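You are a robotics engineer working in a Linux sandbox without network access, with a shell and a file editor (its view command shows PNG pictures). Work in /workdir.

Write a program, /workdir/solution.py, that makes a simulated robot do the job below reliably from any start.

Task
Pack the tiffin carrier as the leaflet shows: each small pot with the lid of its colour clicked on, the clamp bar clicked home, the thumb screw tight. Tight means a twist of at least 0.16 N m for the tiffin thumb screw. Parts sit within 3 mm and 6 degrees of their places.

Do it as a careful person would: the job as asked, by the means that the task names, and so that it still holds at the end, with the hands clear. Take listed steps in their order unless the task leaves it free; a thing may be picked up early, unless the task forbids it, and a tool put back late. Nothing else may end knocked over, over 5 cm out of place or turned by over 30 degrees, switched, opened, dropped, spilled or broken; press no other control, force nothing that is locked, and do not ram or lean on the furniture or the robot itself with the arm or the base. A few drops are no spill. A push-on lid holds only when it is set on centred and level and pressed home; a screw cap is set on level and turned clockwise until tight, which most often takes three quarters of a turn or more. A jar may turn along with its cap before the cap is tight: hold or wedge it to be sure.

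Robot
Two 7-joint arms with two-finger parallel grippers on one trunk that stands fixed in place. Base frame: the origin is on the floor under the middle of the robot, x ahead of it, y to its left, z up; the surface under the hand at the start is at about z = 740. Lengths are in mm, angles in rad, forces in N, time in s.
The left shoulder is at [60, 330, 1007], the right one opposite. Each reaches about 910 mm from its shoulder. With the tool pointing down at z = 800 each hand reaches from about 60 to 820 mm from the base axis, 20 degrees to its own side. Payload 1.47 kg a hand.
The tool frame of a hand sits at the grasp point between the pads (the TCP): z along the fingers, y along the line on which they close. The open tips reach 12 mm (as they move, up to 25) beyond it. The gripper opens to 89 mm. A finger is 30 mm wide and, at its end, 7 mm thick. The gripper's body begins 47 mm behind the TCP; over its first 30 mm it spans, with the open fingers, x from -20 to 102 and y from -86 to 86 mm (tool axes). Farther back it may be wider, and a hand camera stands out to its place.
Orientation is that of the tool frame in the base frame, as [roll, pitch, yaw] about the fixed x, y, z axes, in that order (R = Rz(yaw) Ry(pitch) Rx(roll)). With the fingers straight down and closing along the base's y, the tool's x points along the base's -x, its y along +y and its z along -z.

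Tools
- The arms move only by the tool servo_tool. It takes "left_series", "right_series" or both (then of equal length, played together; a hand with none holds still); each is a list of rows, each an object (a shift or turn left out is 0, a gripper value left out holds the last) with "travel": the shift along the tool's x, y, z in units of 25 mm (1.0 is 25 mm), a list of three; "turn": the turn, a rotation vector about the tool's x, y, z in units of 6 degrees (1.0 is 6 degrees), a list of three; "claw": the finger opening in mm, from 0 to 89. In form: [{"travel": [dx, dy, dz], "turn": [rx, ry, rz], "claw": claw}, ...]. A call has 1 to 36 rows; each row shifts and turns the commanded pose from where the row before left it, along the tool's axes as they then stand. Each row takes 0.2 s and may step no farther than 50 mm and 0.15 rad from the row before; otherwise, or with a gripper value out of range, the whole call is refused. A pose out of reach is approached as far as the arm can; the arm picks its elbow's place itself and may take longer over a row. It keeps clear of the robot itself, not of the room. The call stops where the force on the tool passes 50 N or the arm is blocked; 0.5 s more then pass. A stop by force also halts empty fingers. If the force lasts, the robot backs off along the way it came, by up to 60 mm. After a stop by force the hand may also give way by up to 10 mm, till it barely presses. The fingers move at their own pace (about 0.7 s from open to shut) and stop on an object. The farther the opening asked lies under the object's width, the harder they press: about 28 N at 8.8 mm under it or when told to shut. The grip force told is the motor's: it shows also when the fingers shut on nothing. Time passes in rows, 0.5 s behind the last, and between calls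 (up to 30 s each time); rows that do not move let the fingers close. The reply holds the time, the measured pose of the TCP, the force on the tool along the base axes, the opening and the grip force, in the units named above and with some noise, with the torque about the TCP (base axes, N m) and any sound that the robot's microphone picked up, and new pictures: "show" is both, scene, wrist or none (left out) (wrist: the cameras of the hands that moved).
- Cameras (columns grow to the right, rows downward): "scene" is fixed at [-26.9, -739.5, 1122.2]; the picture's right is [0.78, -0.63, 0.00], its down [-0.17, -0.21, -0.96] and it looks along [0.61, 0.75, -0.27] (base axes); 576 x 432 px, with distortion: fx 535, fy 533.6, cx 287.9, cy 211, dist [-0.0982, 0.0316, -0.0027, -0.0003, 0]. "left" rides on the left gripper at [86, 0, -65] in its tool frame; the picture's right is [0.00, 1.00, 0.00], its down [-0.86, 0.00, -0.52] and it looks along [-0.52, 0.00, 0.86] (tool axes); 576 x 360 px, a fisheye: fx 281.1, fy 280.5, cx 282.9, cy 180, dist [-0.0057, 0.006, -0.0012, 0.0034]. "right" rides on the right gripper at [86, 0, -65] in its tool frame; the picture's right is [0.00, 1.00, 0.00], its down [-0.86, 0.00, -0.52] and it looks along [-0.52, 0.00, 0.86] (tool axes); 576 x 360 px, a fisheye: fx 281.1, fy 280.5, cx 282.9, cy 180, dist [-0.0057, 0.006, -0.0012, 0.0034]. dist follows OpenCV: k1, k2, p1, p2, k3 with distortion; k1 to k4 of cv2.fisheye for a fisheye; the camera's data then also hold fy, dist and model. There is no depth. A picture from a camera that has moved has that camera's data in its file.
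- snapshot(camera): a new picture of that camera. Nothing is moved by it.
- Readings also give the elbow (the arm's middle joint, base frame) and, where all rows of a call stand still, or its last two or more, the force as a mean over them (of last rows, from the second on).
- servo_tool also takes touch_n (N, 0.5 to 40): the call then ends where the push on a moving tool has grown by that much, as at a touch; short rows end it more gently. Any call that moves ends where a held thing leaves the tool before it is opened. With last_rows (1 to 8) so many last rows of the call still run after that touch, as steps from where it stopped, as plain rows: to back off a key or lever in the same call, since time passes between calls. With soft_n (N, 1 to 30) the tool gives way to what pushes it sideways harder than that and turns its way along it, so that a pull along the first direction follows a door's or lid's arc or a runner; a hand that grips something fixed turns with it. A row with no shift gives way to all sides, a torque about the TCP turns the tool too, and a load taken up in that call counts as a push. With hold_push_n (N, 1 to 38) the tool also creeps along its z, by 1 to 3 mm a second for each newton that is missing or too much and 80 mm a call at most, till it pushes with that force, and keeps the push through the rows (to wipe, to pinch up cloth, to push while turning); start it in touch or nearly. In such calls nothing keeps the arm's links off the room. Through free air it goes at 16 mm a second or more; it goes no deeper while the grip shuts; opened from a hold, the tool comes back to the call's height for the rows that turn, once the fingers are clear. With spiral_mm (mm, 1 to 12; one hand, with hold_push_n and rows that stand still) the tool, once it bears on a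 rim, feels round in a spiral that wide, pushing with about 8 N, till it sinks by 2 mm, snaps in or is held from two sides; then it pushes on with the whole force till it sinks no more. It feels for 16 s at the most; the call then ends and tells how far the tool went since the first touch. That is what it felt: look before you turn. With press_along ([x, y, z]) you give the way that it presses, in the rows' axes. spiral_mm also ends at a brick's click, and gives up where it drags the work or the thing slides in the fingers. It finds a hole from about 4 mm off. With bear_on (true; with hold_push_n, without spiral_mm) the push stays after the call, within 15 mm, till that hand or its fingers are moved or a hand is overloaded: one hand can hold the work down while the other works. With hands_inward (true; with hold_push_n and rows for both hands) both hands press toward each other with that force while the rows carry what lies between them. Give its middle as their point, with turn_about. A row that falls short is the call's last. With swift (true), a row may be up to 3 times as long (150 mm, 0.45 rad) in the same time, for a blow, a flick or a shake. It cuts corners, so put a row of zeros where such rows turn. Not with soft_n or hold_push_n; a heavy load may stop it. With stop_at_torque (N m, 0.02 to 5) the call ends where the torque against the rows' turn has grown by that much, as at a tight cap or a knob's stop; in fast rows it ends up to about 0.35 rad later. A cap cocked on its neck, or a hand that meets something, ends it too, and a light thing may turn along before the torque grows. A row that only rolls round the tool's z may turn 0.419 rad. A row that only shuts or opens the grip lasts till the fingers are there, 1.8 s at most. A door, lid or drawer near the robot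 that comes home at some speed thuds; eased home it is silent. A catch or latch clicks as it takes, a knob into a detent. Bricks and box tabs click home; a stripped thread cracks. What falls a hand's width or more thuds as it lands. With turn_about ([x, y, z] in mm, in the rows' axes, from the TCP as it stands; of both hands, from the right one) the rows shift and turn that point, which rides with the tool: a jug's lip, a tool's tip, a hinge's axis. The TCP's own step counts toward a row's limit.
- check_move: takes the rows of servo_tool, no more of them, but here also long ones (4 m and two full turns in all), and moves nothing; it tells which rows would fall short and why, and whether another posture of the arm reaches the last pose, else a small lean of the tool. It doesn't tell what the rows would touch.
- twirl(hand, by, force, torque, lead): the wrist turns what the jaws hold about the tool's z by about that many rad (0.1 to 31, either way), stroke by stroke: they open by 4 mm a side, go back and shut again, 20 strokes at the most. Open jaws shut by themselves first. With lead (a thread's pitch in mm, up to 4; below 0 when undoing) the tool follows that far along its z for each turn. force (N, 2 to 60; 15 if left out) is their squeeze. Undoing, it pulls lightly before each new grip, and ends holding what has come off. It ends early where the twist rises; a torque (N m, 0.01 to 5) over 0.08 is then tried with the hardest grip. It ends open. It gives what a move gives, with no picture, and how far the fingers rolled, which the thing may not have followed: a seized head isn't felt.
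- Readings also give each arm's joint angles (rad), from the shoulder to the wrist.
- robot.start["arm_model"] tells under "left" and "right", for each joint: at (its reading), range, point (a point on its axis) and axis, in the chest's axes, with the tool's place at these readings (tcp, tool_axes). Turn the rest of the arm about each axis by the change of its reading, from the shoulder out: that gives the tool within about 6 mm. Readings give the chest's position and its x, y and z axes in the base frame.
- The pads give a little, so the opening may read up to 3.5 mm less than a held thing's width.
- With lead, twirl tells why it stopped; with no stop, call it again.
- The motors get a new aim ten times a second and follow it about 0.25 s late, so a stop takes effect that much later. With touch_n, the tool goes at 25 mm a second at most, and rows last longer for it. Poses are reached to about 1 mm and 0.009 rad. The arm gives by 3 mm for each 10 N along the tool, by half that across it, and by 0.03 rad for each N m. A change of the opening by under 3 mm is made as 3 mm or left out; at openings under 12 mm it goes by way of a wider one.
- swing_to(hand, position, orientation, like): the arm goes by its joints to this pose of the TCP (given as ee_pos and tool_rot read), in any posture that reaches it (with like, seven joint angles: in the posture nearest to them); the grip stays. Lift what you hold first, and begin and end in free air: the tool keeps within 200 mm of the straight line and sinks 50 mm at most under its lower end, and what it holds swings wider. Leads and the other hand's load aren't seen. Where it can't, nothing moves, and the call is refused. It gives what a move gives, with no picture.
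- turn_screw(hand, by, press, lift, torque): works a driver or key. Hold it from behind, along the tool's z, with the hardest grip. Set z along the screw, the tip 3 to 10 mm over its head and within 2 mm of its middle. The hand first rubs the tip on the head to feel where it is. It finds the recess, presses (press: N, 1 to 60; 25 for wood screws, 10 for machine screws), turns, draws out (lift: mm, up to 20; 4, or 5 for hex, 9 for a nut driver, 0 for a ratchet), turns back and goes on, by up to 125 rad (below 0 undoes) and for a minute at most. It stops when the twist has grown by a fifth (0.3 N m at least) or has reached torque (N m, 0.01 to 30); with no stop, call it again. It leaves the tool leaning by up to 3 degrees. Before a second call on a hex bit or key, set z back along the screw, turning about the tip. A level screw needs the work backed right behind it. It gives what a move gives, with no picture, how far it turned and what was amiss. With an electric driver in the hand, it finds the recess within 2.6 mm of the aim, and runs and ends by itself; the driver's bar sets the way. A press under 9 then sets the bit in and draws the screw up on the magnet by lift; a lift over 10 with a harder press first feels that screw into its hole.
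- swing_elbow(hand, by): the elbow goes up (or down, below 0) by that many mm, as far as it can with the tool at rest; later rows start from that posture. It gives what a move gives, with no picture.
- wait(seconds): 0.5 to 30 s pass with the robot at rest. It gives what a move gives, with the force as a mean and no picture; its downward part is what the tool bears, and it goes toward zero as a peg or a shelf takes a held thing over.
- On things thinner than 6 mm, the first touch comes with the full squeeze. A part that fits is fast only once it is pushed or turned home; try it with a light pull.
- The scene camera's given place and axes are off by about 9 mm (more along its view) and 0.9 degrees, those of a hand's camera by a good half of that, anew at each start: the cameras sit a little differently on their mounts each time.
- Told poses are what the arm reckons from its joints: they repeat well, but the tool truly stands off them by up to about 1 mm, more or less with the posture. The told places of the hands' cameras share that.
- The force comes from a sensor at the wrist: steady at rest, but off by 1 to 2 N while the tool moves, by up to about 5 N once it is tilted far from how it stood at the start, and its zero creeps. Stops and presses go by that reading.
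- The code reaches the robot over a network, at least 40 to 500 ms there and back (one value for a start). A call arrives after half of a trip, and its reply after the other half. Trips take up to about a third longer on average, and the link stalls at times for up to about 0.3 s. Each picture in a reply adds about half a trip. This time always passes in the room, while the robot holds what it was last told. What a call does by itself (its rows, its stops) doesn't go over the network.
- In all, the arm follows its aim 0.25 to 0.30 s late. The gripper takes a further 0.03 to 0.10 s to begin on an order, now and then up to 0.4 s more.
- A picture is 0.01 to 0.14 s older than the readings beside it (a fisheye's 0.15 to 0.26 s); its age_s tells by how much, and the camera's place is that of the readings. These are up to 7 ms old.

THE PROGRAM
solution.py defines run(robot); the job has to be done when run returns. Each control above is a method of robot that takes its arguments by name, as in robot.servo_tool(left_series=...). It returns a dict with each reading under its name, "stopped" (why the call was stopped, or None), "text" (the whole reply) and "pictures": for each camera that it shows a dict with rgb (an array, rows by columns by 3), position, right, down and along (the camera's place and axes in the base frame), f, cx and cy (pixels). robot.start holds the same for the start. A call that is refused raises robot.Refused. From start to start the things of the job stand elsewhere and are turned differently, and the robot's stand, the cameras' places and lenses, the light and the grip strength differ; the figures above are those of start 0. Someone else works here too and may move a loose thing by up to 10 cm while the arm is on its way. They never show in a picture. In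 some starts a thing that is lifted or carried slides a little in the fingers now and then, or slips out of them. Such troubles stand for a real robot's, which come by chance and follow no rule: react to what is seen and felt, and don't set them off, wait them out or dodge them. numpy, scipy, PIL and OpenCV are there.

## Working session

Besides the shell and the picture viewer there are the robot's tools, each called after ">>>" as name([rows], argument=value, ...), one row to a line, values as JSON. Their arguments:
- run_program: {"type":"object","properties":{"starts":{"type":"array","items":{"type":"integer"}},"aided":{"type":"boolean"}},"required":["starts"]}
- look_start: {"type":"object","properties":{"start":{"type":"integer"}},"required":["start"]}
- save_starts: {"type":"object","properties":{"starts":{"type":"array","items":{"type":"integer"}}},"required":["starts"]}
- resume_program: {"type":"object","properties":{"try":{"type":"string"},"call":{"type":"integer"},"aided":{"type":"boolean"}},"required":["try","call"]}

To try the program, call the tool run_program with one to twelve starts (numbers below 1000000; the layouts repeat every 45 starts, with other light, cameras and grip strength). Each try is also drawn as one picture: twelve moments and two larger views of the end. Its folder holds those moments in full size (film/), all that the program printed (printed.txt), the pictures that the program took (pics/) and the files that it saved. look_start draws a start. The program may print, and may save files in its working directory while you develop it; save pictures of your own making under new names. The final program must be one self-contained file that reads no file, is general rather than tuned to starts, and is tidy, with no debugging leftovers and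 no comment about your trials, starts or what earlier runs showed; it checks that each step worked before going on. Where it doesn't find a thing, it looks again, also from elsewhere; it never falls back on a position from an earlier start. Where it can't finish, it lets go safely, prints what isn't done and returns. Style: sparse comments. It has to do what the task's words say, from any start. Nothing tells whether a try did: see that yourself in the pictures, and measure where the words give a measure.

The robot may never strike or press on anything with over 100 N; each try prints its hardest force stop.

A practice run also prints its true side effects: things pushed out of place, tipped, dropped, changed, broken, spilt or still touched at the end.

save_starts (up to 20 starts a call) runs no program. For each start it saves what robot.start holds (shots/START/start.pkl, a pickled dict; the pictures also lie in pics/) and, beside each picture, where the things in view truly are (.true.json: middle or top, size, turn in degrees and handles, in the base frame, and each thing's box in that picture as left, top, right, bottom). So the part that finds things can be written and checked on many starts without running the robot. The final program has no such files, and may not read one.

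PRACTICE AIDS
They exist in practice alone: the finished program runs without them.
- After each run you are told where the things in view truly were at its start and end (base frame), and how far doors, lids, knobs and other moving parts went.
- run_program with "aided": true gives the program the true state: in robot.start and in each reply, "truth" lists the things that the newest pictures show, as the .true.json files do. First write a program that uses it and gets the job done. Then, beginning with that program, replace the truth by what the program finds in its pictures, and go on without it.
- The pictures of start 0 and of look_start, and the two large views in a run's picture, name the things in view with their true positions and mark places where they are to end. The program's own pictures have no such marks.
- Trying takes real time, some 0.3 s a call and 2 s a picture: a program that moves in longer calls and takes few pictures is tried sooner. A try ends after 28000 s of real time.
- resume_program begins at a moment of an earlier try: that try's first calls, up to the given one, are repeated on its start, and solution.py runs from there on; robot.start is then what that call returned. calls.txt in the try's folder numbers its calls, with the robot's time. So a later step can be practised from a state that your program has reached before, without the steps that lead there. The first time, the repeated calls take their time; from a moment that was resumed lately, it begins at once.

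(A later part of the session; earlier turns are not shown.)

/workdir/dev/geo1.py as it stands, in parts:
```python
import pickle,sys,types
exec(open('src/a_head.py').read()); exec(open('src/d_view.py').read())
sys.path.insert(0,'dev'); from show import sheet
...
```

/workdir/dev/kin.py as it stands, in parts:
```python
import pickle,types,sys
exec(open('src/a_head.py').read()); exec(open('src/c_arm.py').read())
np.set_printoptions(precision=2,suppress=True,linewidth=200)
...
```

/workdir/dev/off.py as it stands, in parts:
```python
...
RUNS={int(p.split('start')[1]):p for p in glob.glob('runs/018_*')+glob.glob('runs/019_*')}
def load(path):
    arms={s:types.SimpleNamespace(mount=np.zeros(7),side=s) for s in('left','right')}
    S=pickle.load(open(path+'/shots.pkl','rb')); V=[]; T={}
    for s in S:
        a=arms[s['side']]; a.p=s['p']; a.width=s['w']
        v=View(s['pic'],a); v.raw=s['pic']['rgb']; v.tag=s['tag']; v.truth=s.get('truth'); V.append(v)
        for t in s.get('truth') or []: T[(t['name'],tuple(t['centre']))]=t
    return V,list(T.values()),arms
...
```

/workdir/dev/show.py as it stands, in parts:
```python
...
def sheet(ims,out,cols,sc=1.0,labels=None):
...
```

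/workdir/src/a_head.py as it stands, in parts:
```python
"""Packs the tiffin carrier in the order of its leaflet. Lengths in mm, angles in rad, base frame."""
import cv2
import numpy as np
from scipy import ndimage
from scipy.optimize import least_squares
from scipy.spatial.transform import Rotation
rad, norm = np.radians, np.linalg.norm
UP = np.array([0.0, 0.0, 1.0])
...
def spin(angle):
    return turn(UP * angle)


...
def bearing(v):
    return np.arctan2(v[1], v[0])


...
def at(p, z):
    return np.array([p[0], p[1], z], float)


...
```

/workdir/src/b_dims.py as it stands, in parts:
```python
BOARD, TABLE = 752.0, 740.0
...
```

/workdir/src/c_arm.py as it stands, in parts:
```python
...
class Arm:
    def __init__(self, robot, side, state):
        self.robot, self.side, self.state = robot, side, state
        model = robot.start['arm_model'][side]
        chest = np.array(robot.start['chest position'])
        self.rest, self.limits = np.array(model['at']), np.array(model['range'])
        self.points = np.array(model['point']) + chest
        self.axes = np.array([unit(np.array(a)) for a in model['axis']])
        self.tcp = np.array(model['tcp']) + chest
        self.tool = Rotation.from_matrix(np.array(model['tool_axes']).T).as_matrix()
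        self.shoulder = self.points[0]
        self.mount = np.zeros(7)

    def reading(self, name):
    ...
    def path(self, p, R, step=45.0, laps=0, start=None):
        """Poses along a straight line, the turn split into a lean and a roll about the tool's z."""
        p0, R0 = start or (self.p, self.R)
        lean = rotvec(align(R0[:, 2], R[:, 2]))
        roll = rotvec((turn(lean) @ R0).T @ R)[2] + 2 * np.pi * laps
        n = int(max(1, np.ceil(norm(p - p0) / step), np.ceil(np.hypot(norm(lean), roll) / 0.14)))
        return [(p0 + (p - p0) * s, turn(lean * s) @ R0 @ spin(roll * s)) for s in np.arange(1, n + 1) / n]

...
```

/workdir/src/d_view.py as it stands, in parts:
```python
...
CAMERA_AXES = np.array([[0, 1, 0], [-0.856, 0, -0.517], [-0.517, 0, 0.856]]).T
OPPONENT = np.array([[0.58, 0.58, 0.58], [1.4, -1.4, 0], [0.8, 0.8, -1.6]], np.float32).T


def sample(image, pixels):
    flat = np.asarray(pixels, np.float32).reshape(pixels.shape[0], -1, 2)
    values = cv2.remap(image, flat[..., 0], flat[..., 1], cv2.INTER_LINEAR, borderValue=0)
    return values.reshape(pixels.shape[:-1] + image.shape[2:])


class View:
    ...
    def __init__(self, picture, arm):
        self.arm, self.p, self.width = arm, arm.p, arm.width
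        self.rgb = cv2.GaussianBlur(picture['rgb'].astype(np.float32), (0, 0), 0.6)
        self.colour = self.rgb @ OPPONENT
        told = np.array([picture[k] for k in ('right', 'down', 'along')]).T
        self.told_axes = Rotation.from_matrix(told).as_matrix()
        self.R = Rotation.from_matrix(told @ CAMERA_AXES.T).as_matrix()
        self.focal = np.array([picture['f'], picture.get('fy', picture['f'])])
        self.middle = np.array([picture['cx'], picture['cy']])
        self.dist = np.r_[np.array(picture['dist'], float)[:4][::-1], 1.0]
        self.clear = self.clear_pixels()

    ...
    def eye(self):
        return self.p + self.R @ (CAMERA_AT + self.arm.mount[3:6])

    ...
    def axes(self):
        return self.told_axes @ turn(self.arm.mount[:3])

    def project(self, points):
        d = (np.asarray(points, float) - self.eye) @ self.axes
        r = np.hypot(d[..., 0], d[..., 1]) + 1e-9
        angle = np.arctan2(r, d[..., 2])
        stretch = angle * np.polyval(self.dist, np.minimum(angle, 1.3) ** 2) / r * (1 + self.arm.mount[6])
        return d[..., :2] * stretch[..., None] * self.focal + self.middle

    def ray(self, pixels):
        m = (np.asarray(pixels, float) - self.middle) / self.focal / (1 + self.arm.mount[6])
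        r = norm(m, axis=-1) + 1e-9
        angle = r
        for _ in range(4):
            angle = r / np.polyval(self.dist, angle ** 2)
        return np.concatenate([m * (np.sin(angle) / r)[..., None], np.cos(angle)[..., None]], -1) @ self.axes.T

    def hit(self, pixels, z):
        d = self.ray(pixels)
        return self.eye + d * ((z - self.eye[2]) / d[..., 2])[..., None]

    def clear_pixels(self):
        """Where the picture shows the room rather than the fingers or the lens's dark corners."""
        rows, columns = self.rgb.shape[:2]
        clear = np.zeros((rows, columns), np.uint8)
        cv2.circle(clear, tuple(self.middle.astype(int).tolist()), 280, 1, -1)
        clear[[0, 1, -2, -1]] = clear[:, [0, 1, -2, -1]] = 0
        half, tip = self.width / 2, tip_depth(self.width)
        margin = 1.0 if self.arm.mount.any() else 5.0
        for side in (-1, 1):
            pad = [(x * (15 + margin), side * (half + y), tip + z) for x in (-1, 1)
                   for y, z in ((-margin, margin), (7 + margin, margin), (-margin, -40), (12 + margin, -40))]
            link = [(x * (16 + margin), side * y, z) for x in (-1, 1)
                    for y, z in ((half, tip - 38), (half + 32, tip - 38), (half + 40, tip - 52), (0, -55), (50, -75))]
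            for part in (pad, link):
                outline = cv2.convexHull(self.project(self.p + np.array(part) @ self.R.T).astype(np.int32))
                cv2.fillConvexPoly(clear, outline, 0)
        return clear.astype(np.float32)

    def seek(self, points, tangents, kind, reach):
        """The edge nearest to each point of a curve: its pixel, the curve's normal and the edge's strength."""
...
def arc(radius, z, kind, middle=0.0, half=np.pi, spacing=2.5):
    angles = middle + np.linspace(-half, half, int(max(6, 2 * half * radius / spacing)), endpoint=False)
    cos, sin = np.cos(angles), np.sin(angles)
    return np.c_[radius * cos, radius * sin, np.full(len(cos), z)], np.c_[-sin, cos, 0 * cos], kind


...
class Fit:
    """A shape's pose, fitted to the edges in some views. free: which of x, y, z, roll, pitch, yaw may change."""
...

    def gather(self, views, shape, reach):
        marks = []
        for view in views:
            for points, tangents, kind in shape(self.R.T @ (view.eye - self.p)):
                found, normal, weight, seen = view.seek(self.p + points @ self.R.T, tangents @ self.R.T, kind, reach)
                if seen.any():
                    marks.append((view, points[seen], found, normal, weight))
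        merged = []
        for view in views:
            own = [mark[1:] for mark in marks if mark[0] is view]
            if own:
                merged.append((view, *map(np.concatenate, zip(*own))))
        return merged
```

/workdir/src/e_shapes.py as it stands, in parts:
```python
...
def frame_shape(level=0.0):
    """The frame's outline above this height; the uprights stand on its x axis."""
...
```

View /workdir/dev/a.png

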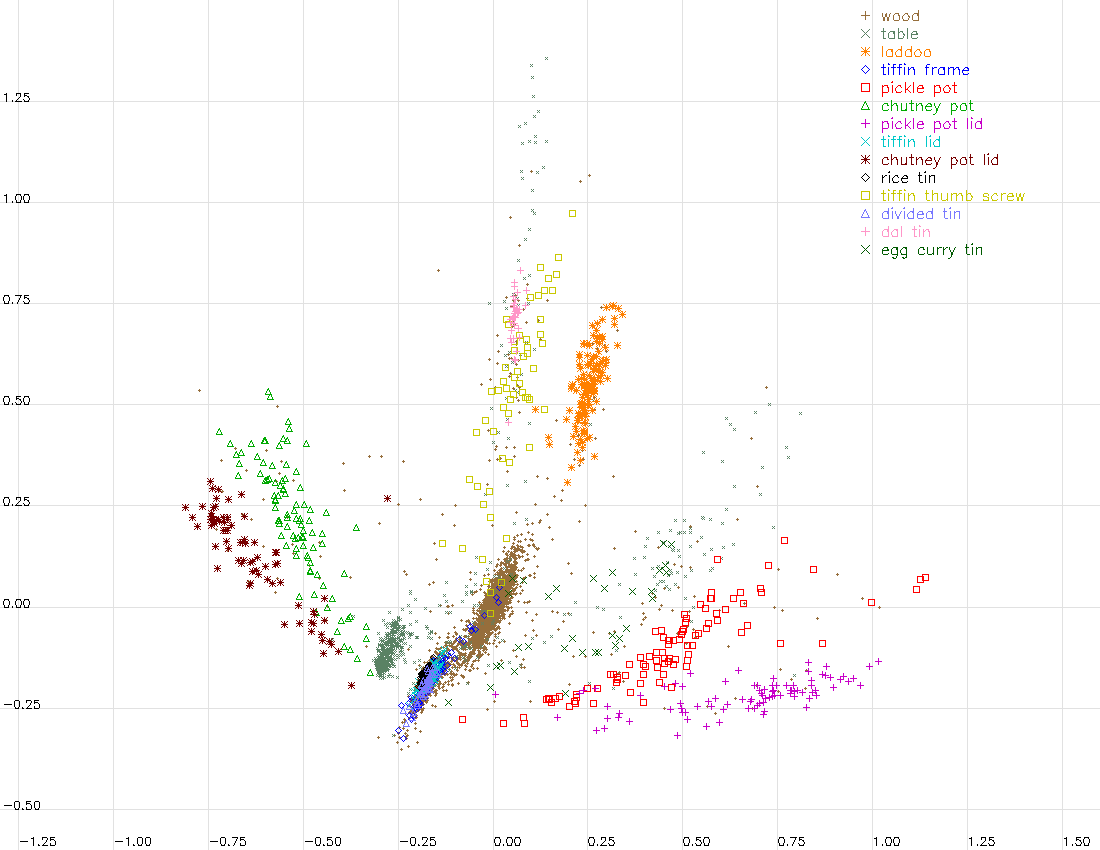

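```bash
cd /workdir && cat > dev/det1.py <<'EOF'
exec(open('dev/off.py').read())
CELL=2.0
def grid(c,half,z):
    x=c[0]+np.arange(-half[0],half[0]+1,CELL); y=c[1]+np.arange(-half[1],half[1]+1,CELL)
    return np.stack(np.broadcast_arrays(x[:,None],y[None],z),-1)
def plan(v,img,P):
    px=v.project(P); w=(sample(v.clear,px)>.99)*np.clip((620-norm(P-v.eye,axis=-1))/250,0,1)
    return sample(img,px),w.astype(np.float32)
def rings(views,P,radius):
    k=np.arange(-36,37)*CELL; X,Y=np.meshgrid(k,k,indexing='ij'); band=np.exp(-.5*((np.hypot(X,Y)-radius)/2.5)**2); band/=band.sum()
    a=2*np.arctan2(Y,X); C=S=W=0
    for v in views:
        im,w=plan(v,v.colour,P); w=cv2.erode(w,np.ones((3,3)))
        gx,gy=np.gradient(im,axis=(0,1))
        c,s=(gx*gx-gy*gy).sum(-1),2*(gx*gy).sum(-1); m=w/(np.hypot(c,s)+60)
        C,S,W=C+c*m,S+s*m,W+w
    f=lambda im,k:cv2.filter2D(im.astype(np.float32),-1,k.astype(np.float32),borderType=cv2.BORDER_CONSTANT)
    return (f(C,band*np.cos(a))+f(S,band*np.sin(a)))/(f(W,band)+.3)
ims=[];lab=[]
for st in eval(sys.argv[1]):
    V,T,arms=load(RUNS[st]); t0=time.time()
    vs=V[:eval(sys.argv[2])]
    maps=[rings(vs,grid((500,70),(320,630),z),r) for z,r in((797,57.3),(759,58.3))]
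    print(st,time.time()-t0)
    im=np.clip(np.stack([maps[0],maps[1],0*maps[0]],-1)*400,0,255).astype(np.uint8)
    P=grid((500,70),(320,630),0)
    M=np.maximum(*maps)
    for k in range(8):
        i=np.unravel_index(M.argmax(),M.shape); p=P[i]
        t=min(T,key=lambda t:norm((t['centre']-p)[:2]))
        print('  ',p[:2],'%.2f %.2f'%(maps[0][i],maps[1][i]),t['name'],'%.0f'%norm((t['centre']-p)[:2]),t['tilt'])
        M[norm((P-p)[...,:2],axis=-1)<100]=0
    ims.append(im[::-1,::-1].copy()); lab.append(st)
sheet(ims,'dev/a.png',3,1,lab)
EOF
python3 dev/det1.py "[0,2,6,10,13,14]" 6
```

```text
0 0.3561973571777344
   [ 636. -122.] 0.14 0.54 tiffin lid 1 0
   [596. 212.] 0.22 0.44 rice tin 11 0
   [652. 394.] 0.20 0.43 dal tin 19 0
   [416. 406.] 0.41 0.15 egg curry tin 13 0
   [402. 212.] 0.19 0.37 divided tin 4 0
   [ 788. -116.] 0.31 -0.03 tiffin leaflet 129 0
   [552.  44.] -0.00 0.30 tiffin frame 4 0
   [ 412. -330.] -0.01 0.21 chutney pot lid 41 0
2 0.29033899307250977
   [542. 508.] 0.59 0.13 dal tin 4 0
   [326. 318.] 0.57 0.17 divided tin 7 0
   [336. 506.] 0.55 0.14 egg curry tin 8 0
   [496. 314.] 0.53 0.29 rice tin 0 0
   [450. 142.] 0.11 0.50 tiffin frame 2 0
   [486. -38.] 0.13 0.49 tiffin lid 2 0
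   [722. 148.] 0.21 0.01 tiffin leaflet 104 0
   [690. -74.] 0.05 0.21 tiffin leaflet 163 0
6 0.2976553440093994
   [ 568. -192.] 0.25 0.52 tiffin lid 3 0
   [360. 374.] 0.51 0.24 egg curry tin 6 0
   [600. 376.] 0.50 0.31 dal tin 5 0
   [368. 168.] 0.46 0.19 divided tin 4 0
   [630. 170.] 0.37 0.23 rice tin 12 13
   [500. -10.] 0.02 0.35 tiffin frame 0 0
   [740. -60.] 0.26 -0.03 tiffin leaflet 130 0
   [738. 118.] 0.19 0.04 tiffin leaflet 108 0
10 0.3035871982574463
   [592. 410.] 0.69 0.24 dal tin 5 0
   [ 508. -110.] 0.20 0.62 tiffin lid 0 0
   [540. 216.] 0.50 0.43 rice tin 5 0
   [368. 254.] 0.48 0.33 divided tin 1 0
   [502.  36.] 0.00 0.44 tiffin frame 4 0
   [378. 486.] 0.39 0.13 egg curry tin 10 13
   [816. 182.] 0.03 0.28 tiffin leaflet 87 0
   [772.  14.] 0.02 0.20 tiffin leaflet 112 0
13 0.2880675792694092
   [550. 438.] 0.57 0.30 dal tin 4 0
   [506. 270.] 0.44 0.50 rice tin 0 0
   [ 514. -142.] 0.17 0.44 tiffin lid 4 0
   [316. 172.] 0.43 0.16 divided tin 7 0
   [306. 508.] -0.05 0.41 egg curry tin 33 11
   [456.  36.] 0.02 0.38 tiffin frame 7 0
   [738. -34.] 0.04 0.24 tiffin leaflet 110 0
   [724. 214.] 0.20 0.04 tiffin leaflet 170 0
14 0.2823295593261719
   [492. 394.] 0.54 0.30 dal tin 3 0
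   [ 482. -206.] 0.18 0.51 tiffin lid 3 0
   [292. 436.] 0.45 0.06 egg curry tin 11 12
   [492. 168.] 0.43 0.21 rice tin 8 0
   [278. 150.] 0.41 0.13 divided tin 6 0
   [454. -10.] 0.06 0.36 tiffin frame 4 0
   [ 716. -136.] 0.24 0.04 tiffin leaflet 165 0
   [628. -78.] 0.04 0.18 tiffin leaflet 183 0
```

View /workdir/dev/a.png

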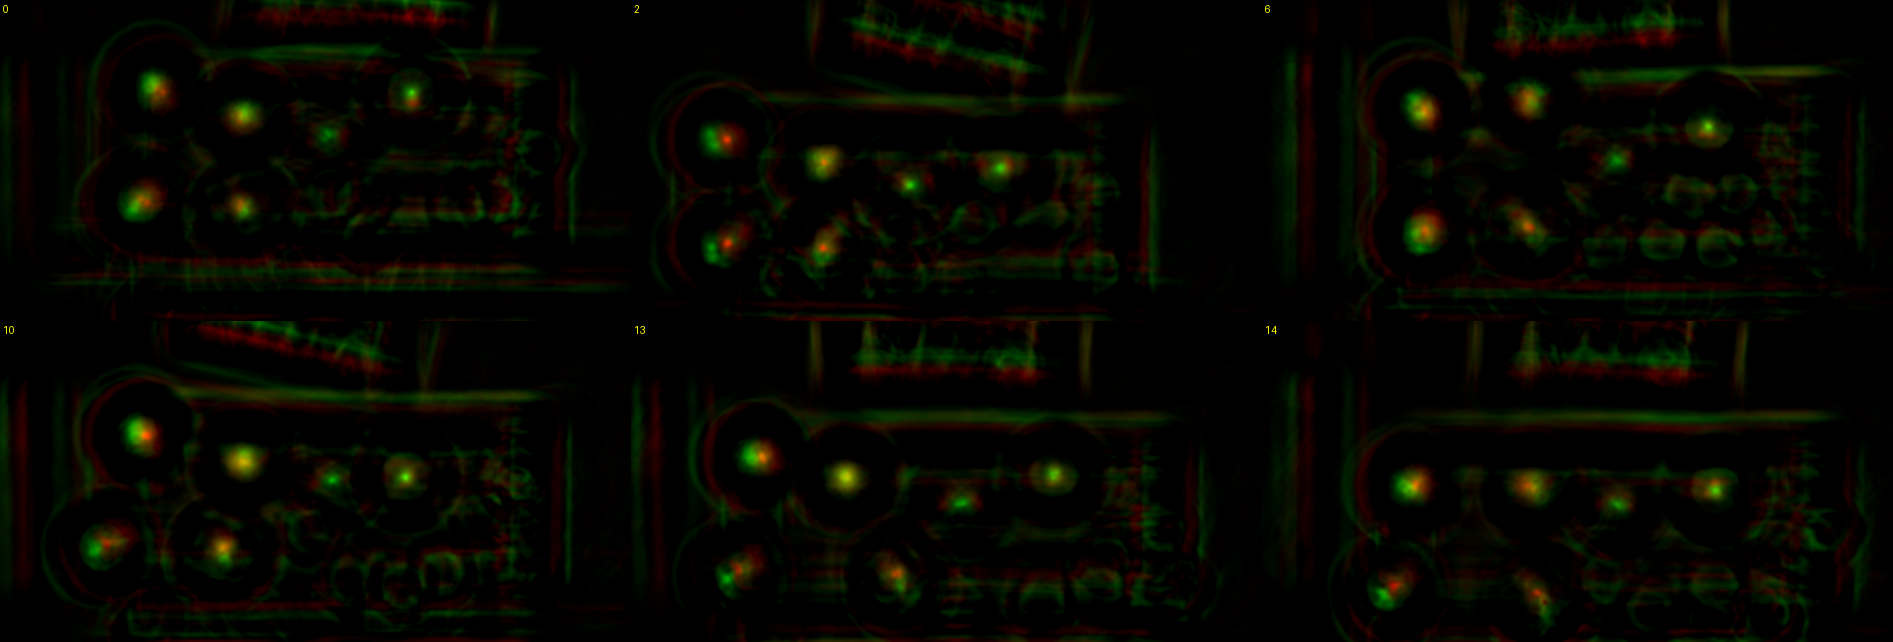

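```bash
cd /workdir && python3 -c "
import pickle,glob,sys
sys.path.insert(0,'dev'); from show import sheet
ims=[];lab=[]
for r in ['007','008','009','011','012','013']:
    S=pickle.load(open(glob.glob(f'runs/{r}_*')[0]+'/shots.pkl','rb'))
    print(r,[s['tag'] for s in S])
    for i,s in enumerate(S):
        if s['tag'] in('hover','after') : ims.append(s['pic']['rgb'][::-1,::-1].copy()); lab.append(f\"{r} {i} {s['tag']} {s['p'].round()}\")
print(len(ims))
idx=[0,1,2,6,7,8,9,12,13,16,17,19,20,21,22,23]
idx=[i for i in idx if i<len(ims)]
sheet([ims[i] for i in idx],'dev/a.png',4,0.8,[lab[i] for i in idx])
"
```

```text
007 ['frame', 'frame', 'pre', 'hover', 'after', 'pre', 'hover', 'after', 'pre', 'hover', 'after', 'pre', 'hover', 'after']
008 ['survey', 'survey', 'pre', 'hover', 'seat', 'after', 'pre', 'hover', 'seat', 'after']
009 ['pots', 'survey', 'pre', 'hover', 'touch', 'pushed', 'after', 'pre', 'hover', 'touch', 'pushed', 'after']
011 ['tin', 'pre', 'hover', 'seat', 'after', 'pre', 'hover', 'seat', 'after']
012 ['tin', 'pre', 'hover', 'after', 'frame', 'frame', 'pre', 'pre', 'down', 'hover', 'touch', 'push', 'push', 'push']
013 ['bar', 'pre', 'down', 'up', 'hover', 'touch']
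24
```

View /workdir/dev/a.png

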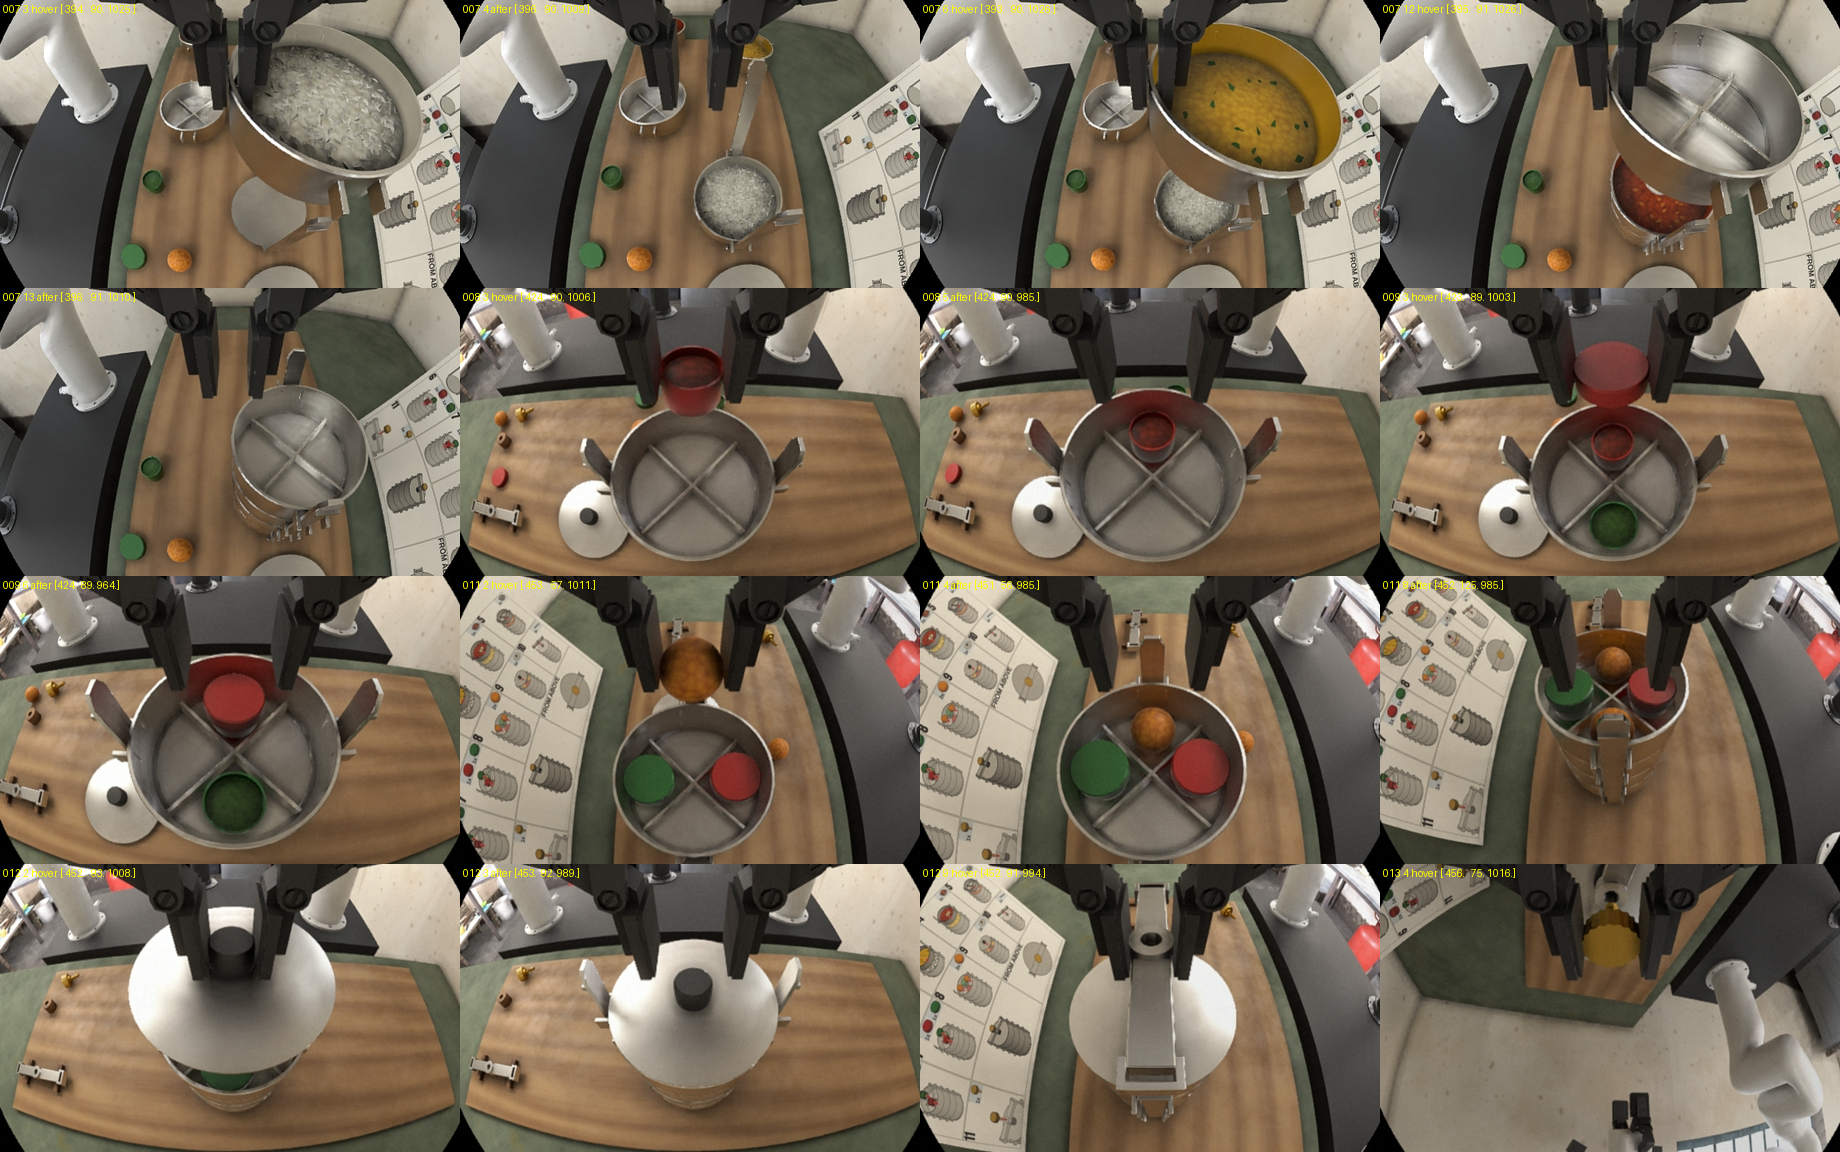

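```bash
cd /workdir && cp -r src src_old && python3 - <<'EOF'
import re
s=open('src/d_view.py').read()
s=s.replace('''OPPONENT = np.array([[0.58, 0.58, 0.58], [1.4, -1.4, 0], [0.8, 0.8, -1.6]], np.float32).T
''','''OPPONENT = np.array([[0.58, 0.58, 0.58], [1.4, -1.4, 0], [0.8, 0.8, -1.6]], np.float32).T
# Tints are log(R/G), log(G/B), balanced on the board's wood. Colours: least and most hue, least saturation.
WOOD = np.array([0.19, 0.2])
COLOURS = {'red': (-45, 25, 0.2), 'orange': (48, 65.5, 0.55), 'yellow': (66, 100, 0.42), 'green': (105, 180, 0.24)}
''')
s=s.replace('''        self.colour = self.rgb @ OPPONENT
''','''        self.colour = self.rgb @ OPPONENT
        self.tint = -np.diff(np.log(self.rgb + 8), axis=2)
''')
s=s.replace('''    def ray(self, pixels):
        m = (np.asarray(pixels, float) - self.middle) / self.focal / (1 + self.arm.mount[6])
        r = norm(m, axis=-1) + 1e-9
        angle = r
        for _ in range(4):
            angle = r / np.polyval(self.dist, angle ** 2)
        return np.concatenate([m * (np.sin(angle) / r)[..., None], np.cos(angle)[..., None]], -1) @ self.axes.T

    def hit(self, pixels, z):
        d = self.ray(pixels)
        return self.eye + d * ((z - self.eye[2]) / d[..., 2])[..., None]
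''','''    def read(self, layer, points):
        """The layer's values at these points, and how well each point is seen."""
        pixels = self.project(points)
        weight = (sample(self.clear, pixels) > 0.99) * np.clip((620 - norm(points - self.eye, axis=-1)) / 250, 0, 1)
        return sample(layer, pixels), weight.astype(np.float32)

    def painted(self, colour):
        least, most, saturation = COLOURS[colour]
        u, v = np.moveaxis(self.tint - self.arm.wood + WOOD, 2, 0)
        hue = np.degrees(np.arctan2(v, u))
        return ((hue > least) * (hue < most) * np.clip((np.hypot(u, v) - saturation) / 0.12 + 0.5, 0, 1)).astype(np.float32)

    def blank(self, mask, points):
        cv2.fillConvexPoly(mask, cv2.convexHull(self.project(points).astype(np.int32)), 0)

    def without(self, points):
        """This view with the body that spans these points masked out."""
        view = copy.copy(self)
        view.clear = self.clear.copy()
        self.blank(view.clear, points)
        return view
''')
s=s.replace('''                outline = cv2.convexHull(self.project(self.p + np.array(part) @ self.R.T).astype(np.int32))
                cv2.fillConvexPoly(clear, outline, 0)
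''','''                self.blank(clear, self.p + np.array(part) @ self.R.T)
''')
old=s[s.index('    def gather(self'):]
s=s.replace(old,'''    def gather(self, views, shape, reach):
        marks = []
        for view in views:
            curves, own = shape(self.R.T @ (view.eye - self.p)), []
            for kind in sorted({curve[2] for curve in curves}):
                points, tangents = (np.vstack([curve[k] for curve in curves if curve[2] == kind]) for k in (0, 1))
                found, normal, weight, seen = view.seek(self.p + points @ self.R.T, tangents @ self.R.T, kind, reach)
                own.append((points[seen], found, normal, weight))
            marks.append((view, *map(np.concatenate, zip(*own))))
        return [mark for mark in marks if len(mark[1])]
''')
open('src/d_view.py','w').write(s)
s=open('src/a_head.py').read()
s=s.replace('import cv2\n','import copy\n\nimport cv2\n',1).replace('from scipy import ndimage\n','')
open('src/a_head.py','w').write(s)
s=open('src/c_arm.py').read()
s=s.replace("        self.mount = np.zeros(7)\n","        self.mount, self.wood = np.zeros(7), WOOD\n")
open('src/c_arm.py','w').write(s)
s=open('dev/off.py').read()
s=s.replace("mount=np.zeros(7),","mount=np.zeros(7),wood=WOOD,")
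open('dev/off.py','w').write(s)
EOF
cat > src/f_maps.py <<'EOF'


# ---------------------------------------------------------------- maps of where a thing may lie

CELL = 2.0


def ground(middle, half):
    x, y = (m + np.arange(-h, h + 1, CELL) for m, h in zip(middle[:2], np.broadcast_to(half, 2)))
    return np.stack(np.broadcast_arrays(x[:, None], y[None], middle[2]), -1)


def correlate(image, kernel):
    return cv2.filter2D(image.astype(np.float32), -1, kernel.astype(np.float32), borderType=cv2.BORDER_CONSTANT)


def edge_maps(views, points, curves, yaws=(0.0,)):
    """How well the edges, seen from above, follow a flat outline laid at each point, for each yaw."""
    outline, tangents = (np.vstack([curve[k] for curve in curves]) for k in (0, 1))
    layers = 0
    for view in views:
        image, weight = view.read(view.colour, points + UP * outline[:, 2].mean())
        weight = cv2.erode(weight, np.ones((3, 3)))
        along_x, along_y = np.gradient(image, axis=(0, 1))
        edge = ((along_x + 1j * along_y) ** 2).sum(-1)
        edge *= weight / (np.abs(edge) + 60)
        layers = layers + np.dstack([edge.real, edge.imag, weight])
    layers = cv2.GaussianBlur(layers, (0, 0), 1.0)
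    size, maps = int(norm(outline[:, :2], axis=1).max() / CELL) + 1, []
    for yaw in yaws:
        cells = np.round((outline @ spin(yaw).T)[:, :2] / CELL).astype(int) + size
        angle = 2 * (bearing(tangents.T) + yaw)
        kernel = np.zeros((2 * size + 1, 2 * size + 1, 3))
        np.add.at(kernel, tuple(cells.T), np.c_[-np.cos(angle), -np.sin(angle), np.ones(len(angle))] / len(angle))
        real, imaginary, weight = (correlate(layers[..., k], kernel[..., k]) for k in range(3))
        maps.append((real + imaginary) / (weight + 0.3))
    return np.array(maps)


def colour_map(views, points, colour, radius, levels):
    """How much of a stack of discs at each point has this colour."""
    disc = norm(ground(np.zeros(3), 20), axis=-1) <= radius
    votes = weights = 0
    for view in views:
        layer = view.painted(colour)
        for level in levels:
            image, weight = view.read(layer, points + UP * level)
            votes, weights = votes + image * weight, weights + weight
    return correlate(votes, disc) / (correlate(weights, disc) + 0.2 * disc.sum() * len(levels))


def peaks(score, points, apart, count, least):
    score = score.copy()
    for _ in range(count):
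        best = np.unravel_index(score.argmax(), score.shape)
        if score[best] < least:
            return
        yield best
        score[norm(points - points[best], axis=-1) < apart] = 0


def average(views, layers, points):
    """The weighted mean over the views of a layer along the last axis but one of the points."""
    values, weights = zip(*(view.read(layer, points) for view, layer in zip(views, layers)))
    return (np.array(values) * weights).sum((0, -1)) / (np.sum(weights, (0, -1)) + 1e-3)
EOF
cat > dev/det2.py <<'EOF'
exec(open('dev/off.py').read())
RING={'tin':(57.3,45,tin_rim),'frame':(58,6.3,frame_shape()),'lid':(58.6,7.2,lid_shape)}
def sight(v,k,p):
    r,z,shape=RING[k]; P=ground(at(p,BOARD),90)
    m=edge_maps([v],P,[arc(r,z,'step')])[0]*(norm(P-at(p,BOARD),axis=-1)<35)
    q=P[np.unravel_index(m.argmax(),m.shape)]
    return Fit([v],shape,q,spin(rad(-90)),'xy',(6,3,2))
for st in eval(sys.argv[1]):
    V,T,arms=load(RUNS[st]); t0=time.time()
    vs=V[:6]; P=ground([500,70,BOARD],(320,630))
    M=np.maximum(*(edge_maps(vs,P,[arc(r,z,'step')])[0] for r,z,_ in list(RING.values())[:2]))
    print(st)
    for i in peaks(M,P,100,8,.2):
        p=P[i]; t=min(T,key=lambda t:norm((t['centre']-p)[:2]))
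        use=[v for v in vs if v.read(v.clear,p+arc(58,20,'')[0][None])[1].mean()>.3]
        out=[]
        for k in RING:
            fs=[sight(v,k,p) for v in use]
            out.append(sum(f.score*f.count for f in fs)/(sum(f.count for f in fs)+60))
        print('  ',p[:2],'%.2f'%M[i],np.array(out),len(use),t['name'],'%.0f'%norm((t['centre']-p)[:2]),t['tilt'])
    print(time.time()-t0)
EOF
python3 dev/det2.py "sorted(RUNS)"
```

```text
0
   [ 636. -122.] 0.54 [0.23 0.28 0.91] 3 tiffin lid 1 0
   [596. 212.] 0.44 [0.48 0.38 0.49] 3 rice tin 11 0
   [652. 394.] 0.44 [0.59 0.25 0.37] 2 dal tin 19 0
   [416. 406.] 0.43 [0.5  0.23 0.4 ] 2 egg curry tin 13 0
   [402. 212.] 0.37 [0.54 0.28 0.42] 4 divided tin 4 0
   [ 788. -116.] 0.32 [0.3  0.25 0.29] 2 tiffin leaflet 129 0
   [552.  44.] 0.31 [0.21 0.77 0.51] 4 tiffin frame 4 0
   [ 410. -330.] 0.21 [0.13 0.18 0.24] 2 chutney pot lid 41 0
1.2554025650024414
2
   [542. 508.] 0.63 [0.61 0.22 0.41] 2 dal tin 4 0
   [326. 318.] 0.61 [0.49 0.27 0.36] 3 divided tin 7 0
   [336. 506.] 0.58 [0.68 0.32 0.46] 2 egg curry tin 8 0
   [496. 314.] 0.55 [0.44 0.31 0.39] 3 rice tin 0 0
   [450. 144.] 0.51 [0.2  0.6  0.48] 4 tiffin frame 4 0
   [486. -38.] 0.50 [0.22 0.4  0.84] 5 tiffin lid 2 0
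   [720. 150.] 0.21 [0.21 0.35 0.33] 2 tiffin leaflet 107 0
   [690. -74.] 0.21 [0.2  0.27 0.22] 2 tiffin leaflet 163 0
1.2287392616271973
3
   [502. 452.] 0.70 [0.5  0.26 0.33] 2 dal tin 4 0
   [318. 440.] 0.64 [0.58 0.31 0.39] 2 egg curry tin 2 0
   [294. 276.] 0.59 [0.77 0.28 0.36] 3 divided tin 2 0
   [560. 250.] 0.54 [0.74 0.27 0.47] 3 rice tin 3 0
   [476. -62.] 0.43 [0.23 0.32 0.86] 5 tiffin lid 4 0
   [450.  90.] 0.36 [0.22 0.61 0.54] 4 tiffin frame 0 0
   [734. 170.] 0.27 [0.21 0.36 0.33] 2 tiffin leaflet 74 0
   [798. 286.] 0.25 [0.28 0.3  0.35] 2 tiffin leaflet 167 0
1.214085340499878
4
   [476. 502.] 0.53 [0.59 0.22 0.46] 2 egg curry tin 8 0
   [590. 242.] 0.49 [0.5  0.27 0.39] 3 rice tin 1 0
   [650. 418.] 0.49 [0.55 0.3  0.4 ] 2 dal tin 6 0
   [656. -90.] 0.49 [0.26 0.44 0.9 ] 3 tiffin lid 4 0
   [424. 266.] 0.42 [0.42 0.31 0.39] 3 divided tin 4 0
   [552.  94.] 0.38 [0.18 0.75 0.43] 4 tiffin frame 4 0
   [ 804. -118.] 0.28 [0.32 0.24 0.3 ] 2 tiffin leaflet 130 0
   [790. 138.] 0.21 [0.16 0.24 0.25] 1 tiffin leaflet 181 0
1.1372737884521484
6
   [360. 374.] 0.53 [0.64 0.26 0.34] 2 egg curry tin 6 0
   [600. 376.] 0.52 [0.46 0.26 0.35] 2 dal tin 5 0
   [ 568. -192.] 0.51 [0.25 0.25 0.62] 3 tiffin lid 3 0
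   [368. 168.] 0.46 [0.61 0.31 0.44] 4 divided tin 4 0
   [628. 170.] 0.38 [0.46 0.37 0.53] 4 rice tin 11 13
   [500. -10.] 0.35 [0.19 0.8  0.44] 4 tiffin frame 0 0
   [740. -60.] 0.28 [0.4  0.32 0.31] 2 tiffin leaflet 130 0
1.252302646636963
7
   [ 686. -126.] 0.70 [0.21 0.39 0.89] 2 tiffin lid 4 0
   [676. 400.] 0.57 [0.59 0.21 0.34] 2 dal tin 8 0
   [480. 426.] 0.55 [0.68 0.24 0.34] 2 egg curry tin 6 0
   [634. 216.] 0.47 [0.82 0.36 0.54] 3 rice tin 1 0
   [470. 218.] 0.46 [0.8  0.28 0.38] 4 divided tin 3 0
   [598.  42.] 0.45 [0.18 0.7  0.42] 4 tiffin frame 3 0
1.0451900959014893
8
   [330. 308.] 0.67 [0.74 0.23 0.34] 3 divided tin 1 0
   [556. -24.] 0.63 [0.21 0.34 0.93] 5 tiffin lid 4 0
   [530. 310.] 0.62 [0.84 0.29 0.39] 3 rice tin 3 0
   [556. 556.] 0.61 [0.79 0.2  0.28] 2 dal tin 6 0
   [364. 536.] 0.59 [0.54 0.17 0.3 ] 2 egg curry tin 4 0
   [448. 138.] 0.55 [0.17 0.72 0.5 ] 4 tiffin frame 3 0
   [744. 174.] 0.25 [0.2  0.25 0.27] 2 tiffin leaflet 78 0
   [720. -44.] 0.25 [0.19 0.32 0.27] 2 tiffin lid 162 0
1.3311679363250732
10
   [592. 408.] 0.70 [0.58 0.22 0.37] 2 dal tin 5 0
   [ 508. -110.] 0.65 [0.22 0.45 0.66] 5 tiffin lid 0 0
   [540. 216.] 0.51 [0.51 0.34 0.4 ] 4 rice tin 5 0
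   [368. 256.] 0.48 [0.52 0.25 0.36] 3 divided tin 2 0
   [502.  36.] 0.46 [0.2  0.69 0.39] 4 tiffin frame 4 0
   [376. 486.] 0.41 [0.27 0.2  0.3 ] 2 egg curry tin 10 13
   [816. 182.] 0.28 [0.16 0.23 0.24] 1 tiffin leaflet 87 0
   [772.  16.] 0.21 [0.17 0.29 0.39] 1 tiffin leaflet 111 0
1.3409759998321533
12
   [536. 428.] 0.64 [0.83 0.19 0.32] 2 dal tin 4 0
   [326. 374.] 0.62 [0.82 0.22 0.34] 2 egg curry tin 3 0
   [ 532. -142.] 0.61 [0.19 0.34 0.53] 3 tiffin lid 3 0
   [538. 216.] 0.49 [0.69 0.29 0.44] 5 rice tin 4 0
   [322. 218.] 0.46 [0.8  0.28 0.36] 3 divided tin 4 0
   [446.  38.] 0.40 [0.21 0.68 0.49] 4 tiffin frame 4 0
   [ 702. -154.] 0.31 [0.28 0.26 0.33] 2 tiffin leaflet 166 0
   [718. 146.] 0.24 [0.22 0.33 0.3 ] 2 tiffin leaflet 163 0
1.2881271839141846
13
   [548. 438.] 0.58 [0.8  0.24 0.33] 2 dal tin 4 0
   [506. 272.] 0.49 [0.87 0.24 0.5 ] 3 rice tin 2 0
   [ 516. -142.] 0.45 [0.2  0.38 0.92] 3 tiffin lid 5 0
   [316. 172.] 0.44 [0.76 0.31 0.42] 3 divided tin 7 0
   [306. 508.] 0.42 [0.29 0.28 0.25] 1 egg curry tin 33 11
   [456.  36.] 0.40 [0.2  0.76 0.49] 4 tiffin frame 7 0
   [738. -34.] 0.26 [0.19 0.29 0.29] 1 tiffin leaflet 110 0
   [724. 216.] 0.21 [0.22 0.22 0.26] 2 tiffin leaflet 171 0
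1.1041719913482666
14
   [492. 394.] 0.55 [0.48 0.27 0.33] 2 dal tin 3 0
   [ 482. -206.] 0.50 [0.27 0.29 0.6 ] 3 tiffin lid 3 0
   [290. 436.] 0.47 [0.24 0.26 0.37] 1 egg curry tin 13 12
   [492. 168.] 0.44 [0.64 0.35 0.49] 5 rice tin 8 0
   [278. 150.] 0.41 [0.82 0.27 0.4 ] 3 divided tin 6 0
   [454. -10.] 0.36 [0.24 0.63 0.53] 4 tiffin frame 4 0
   [ 716. -136.] 0.24 [0.29 0.24 0.32] 2 tiffin leaflet 165 0
1.1474416255950928
15
   [ 538. -188.] 0.59 [0.19 0.29 0.83] 3 tiffin lid 4 0
   [354. 384.] 0.53 [0.68 0.28 0.33] 2 egg curry tin 5 0
   [574. 322.] 0.53 [0.6  0.24 0.45] 3 dal tin 7 0
   [536. 170.] 0.52 [0.84 0.36 0.46] 5 rice tin 5 0
   [348. 158.] 0.47 [0.79 0.31 0.38] 4 divided tin 4 0
   [500.  -8.] 0.45 [0.23 0.72 0.54] 4 tiffin frame 2 0
   [ 770. -102.] 0.26 [0.26 0.3  0.34] 2 tiffin leaflet 103 0
   [ 448. -110.] 0.23 [0.11 0.25 0.28] 4 chutney pot 37 0
1.4506828784942627
18
   [602. 406.] 0.64 [0.82 0.21 0.31] 2 dal tin 4 0
   [396. 422.] 0.62 [0.82 0.21 0.35] 2 egg curry tin 5 0
   [534. 218.] 0.50 [0.87 0.28 0.44] 5 rice tin 3 0
   [340. 112.] 0.42 [0.71 0.28 0.38] 3 divided tin 3 0
   [ 538. -132.] 0.38 [0.22 0.36 0.92] 3 tiffin lid 9 0
   [498.  44.] 0.30 [0.2  0.85 0.52] 4 tiffin frame 4 0
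   [ 676. -228.] 0.24 [0.26 0.28 0.35] 3 tiffin leaflet 157 0
   [708. -70.] 0.23 [0.29 0.37 0.31] 2 tiffin leaflet 47 0
1.3281826972961426
19
   [514. 504.] 0.70 [0.81 0.2  0.31] 2 dal tin 1 0
   [486. 266.] 0.64 [0.8  0.29 0.47] 3 rice tin 1 0
   [510. -88.] 0.63 [0.24 0.41 0.93] 5 tiffin lid 1 0
   [318. 318.] 0.59 [0.78 0.25 0.38] 3 divided tin 2 0
   [320. 506.] 0.56 [0.53 0.27 0.37] 1 egg curry tin 1 0
   [450.  88.] 0.54 [0.22 0.78 0.62] 4 tiffin frame 2 0
   [676. 258.] 0.25 [0.17 0.25 0.29] 3 tiffin leaflet 173 0
   [678. 144.] 0.25 [0.23 0.3  0.31] 3 tiffin leaflet 68 0
1.3041987419128418
```

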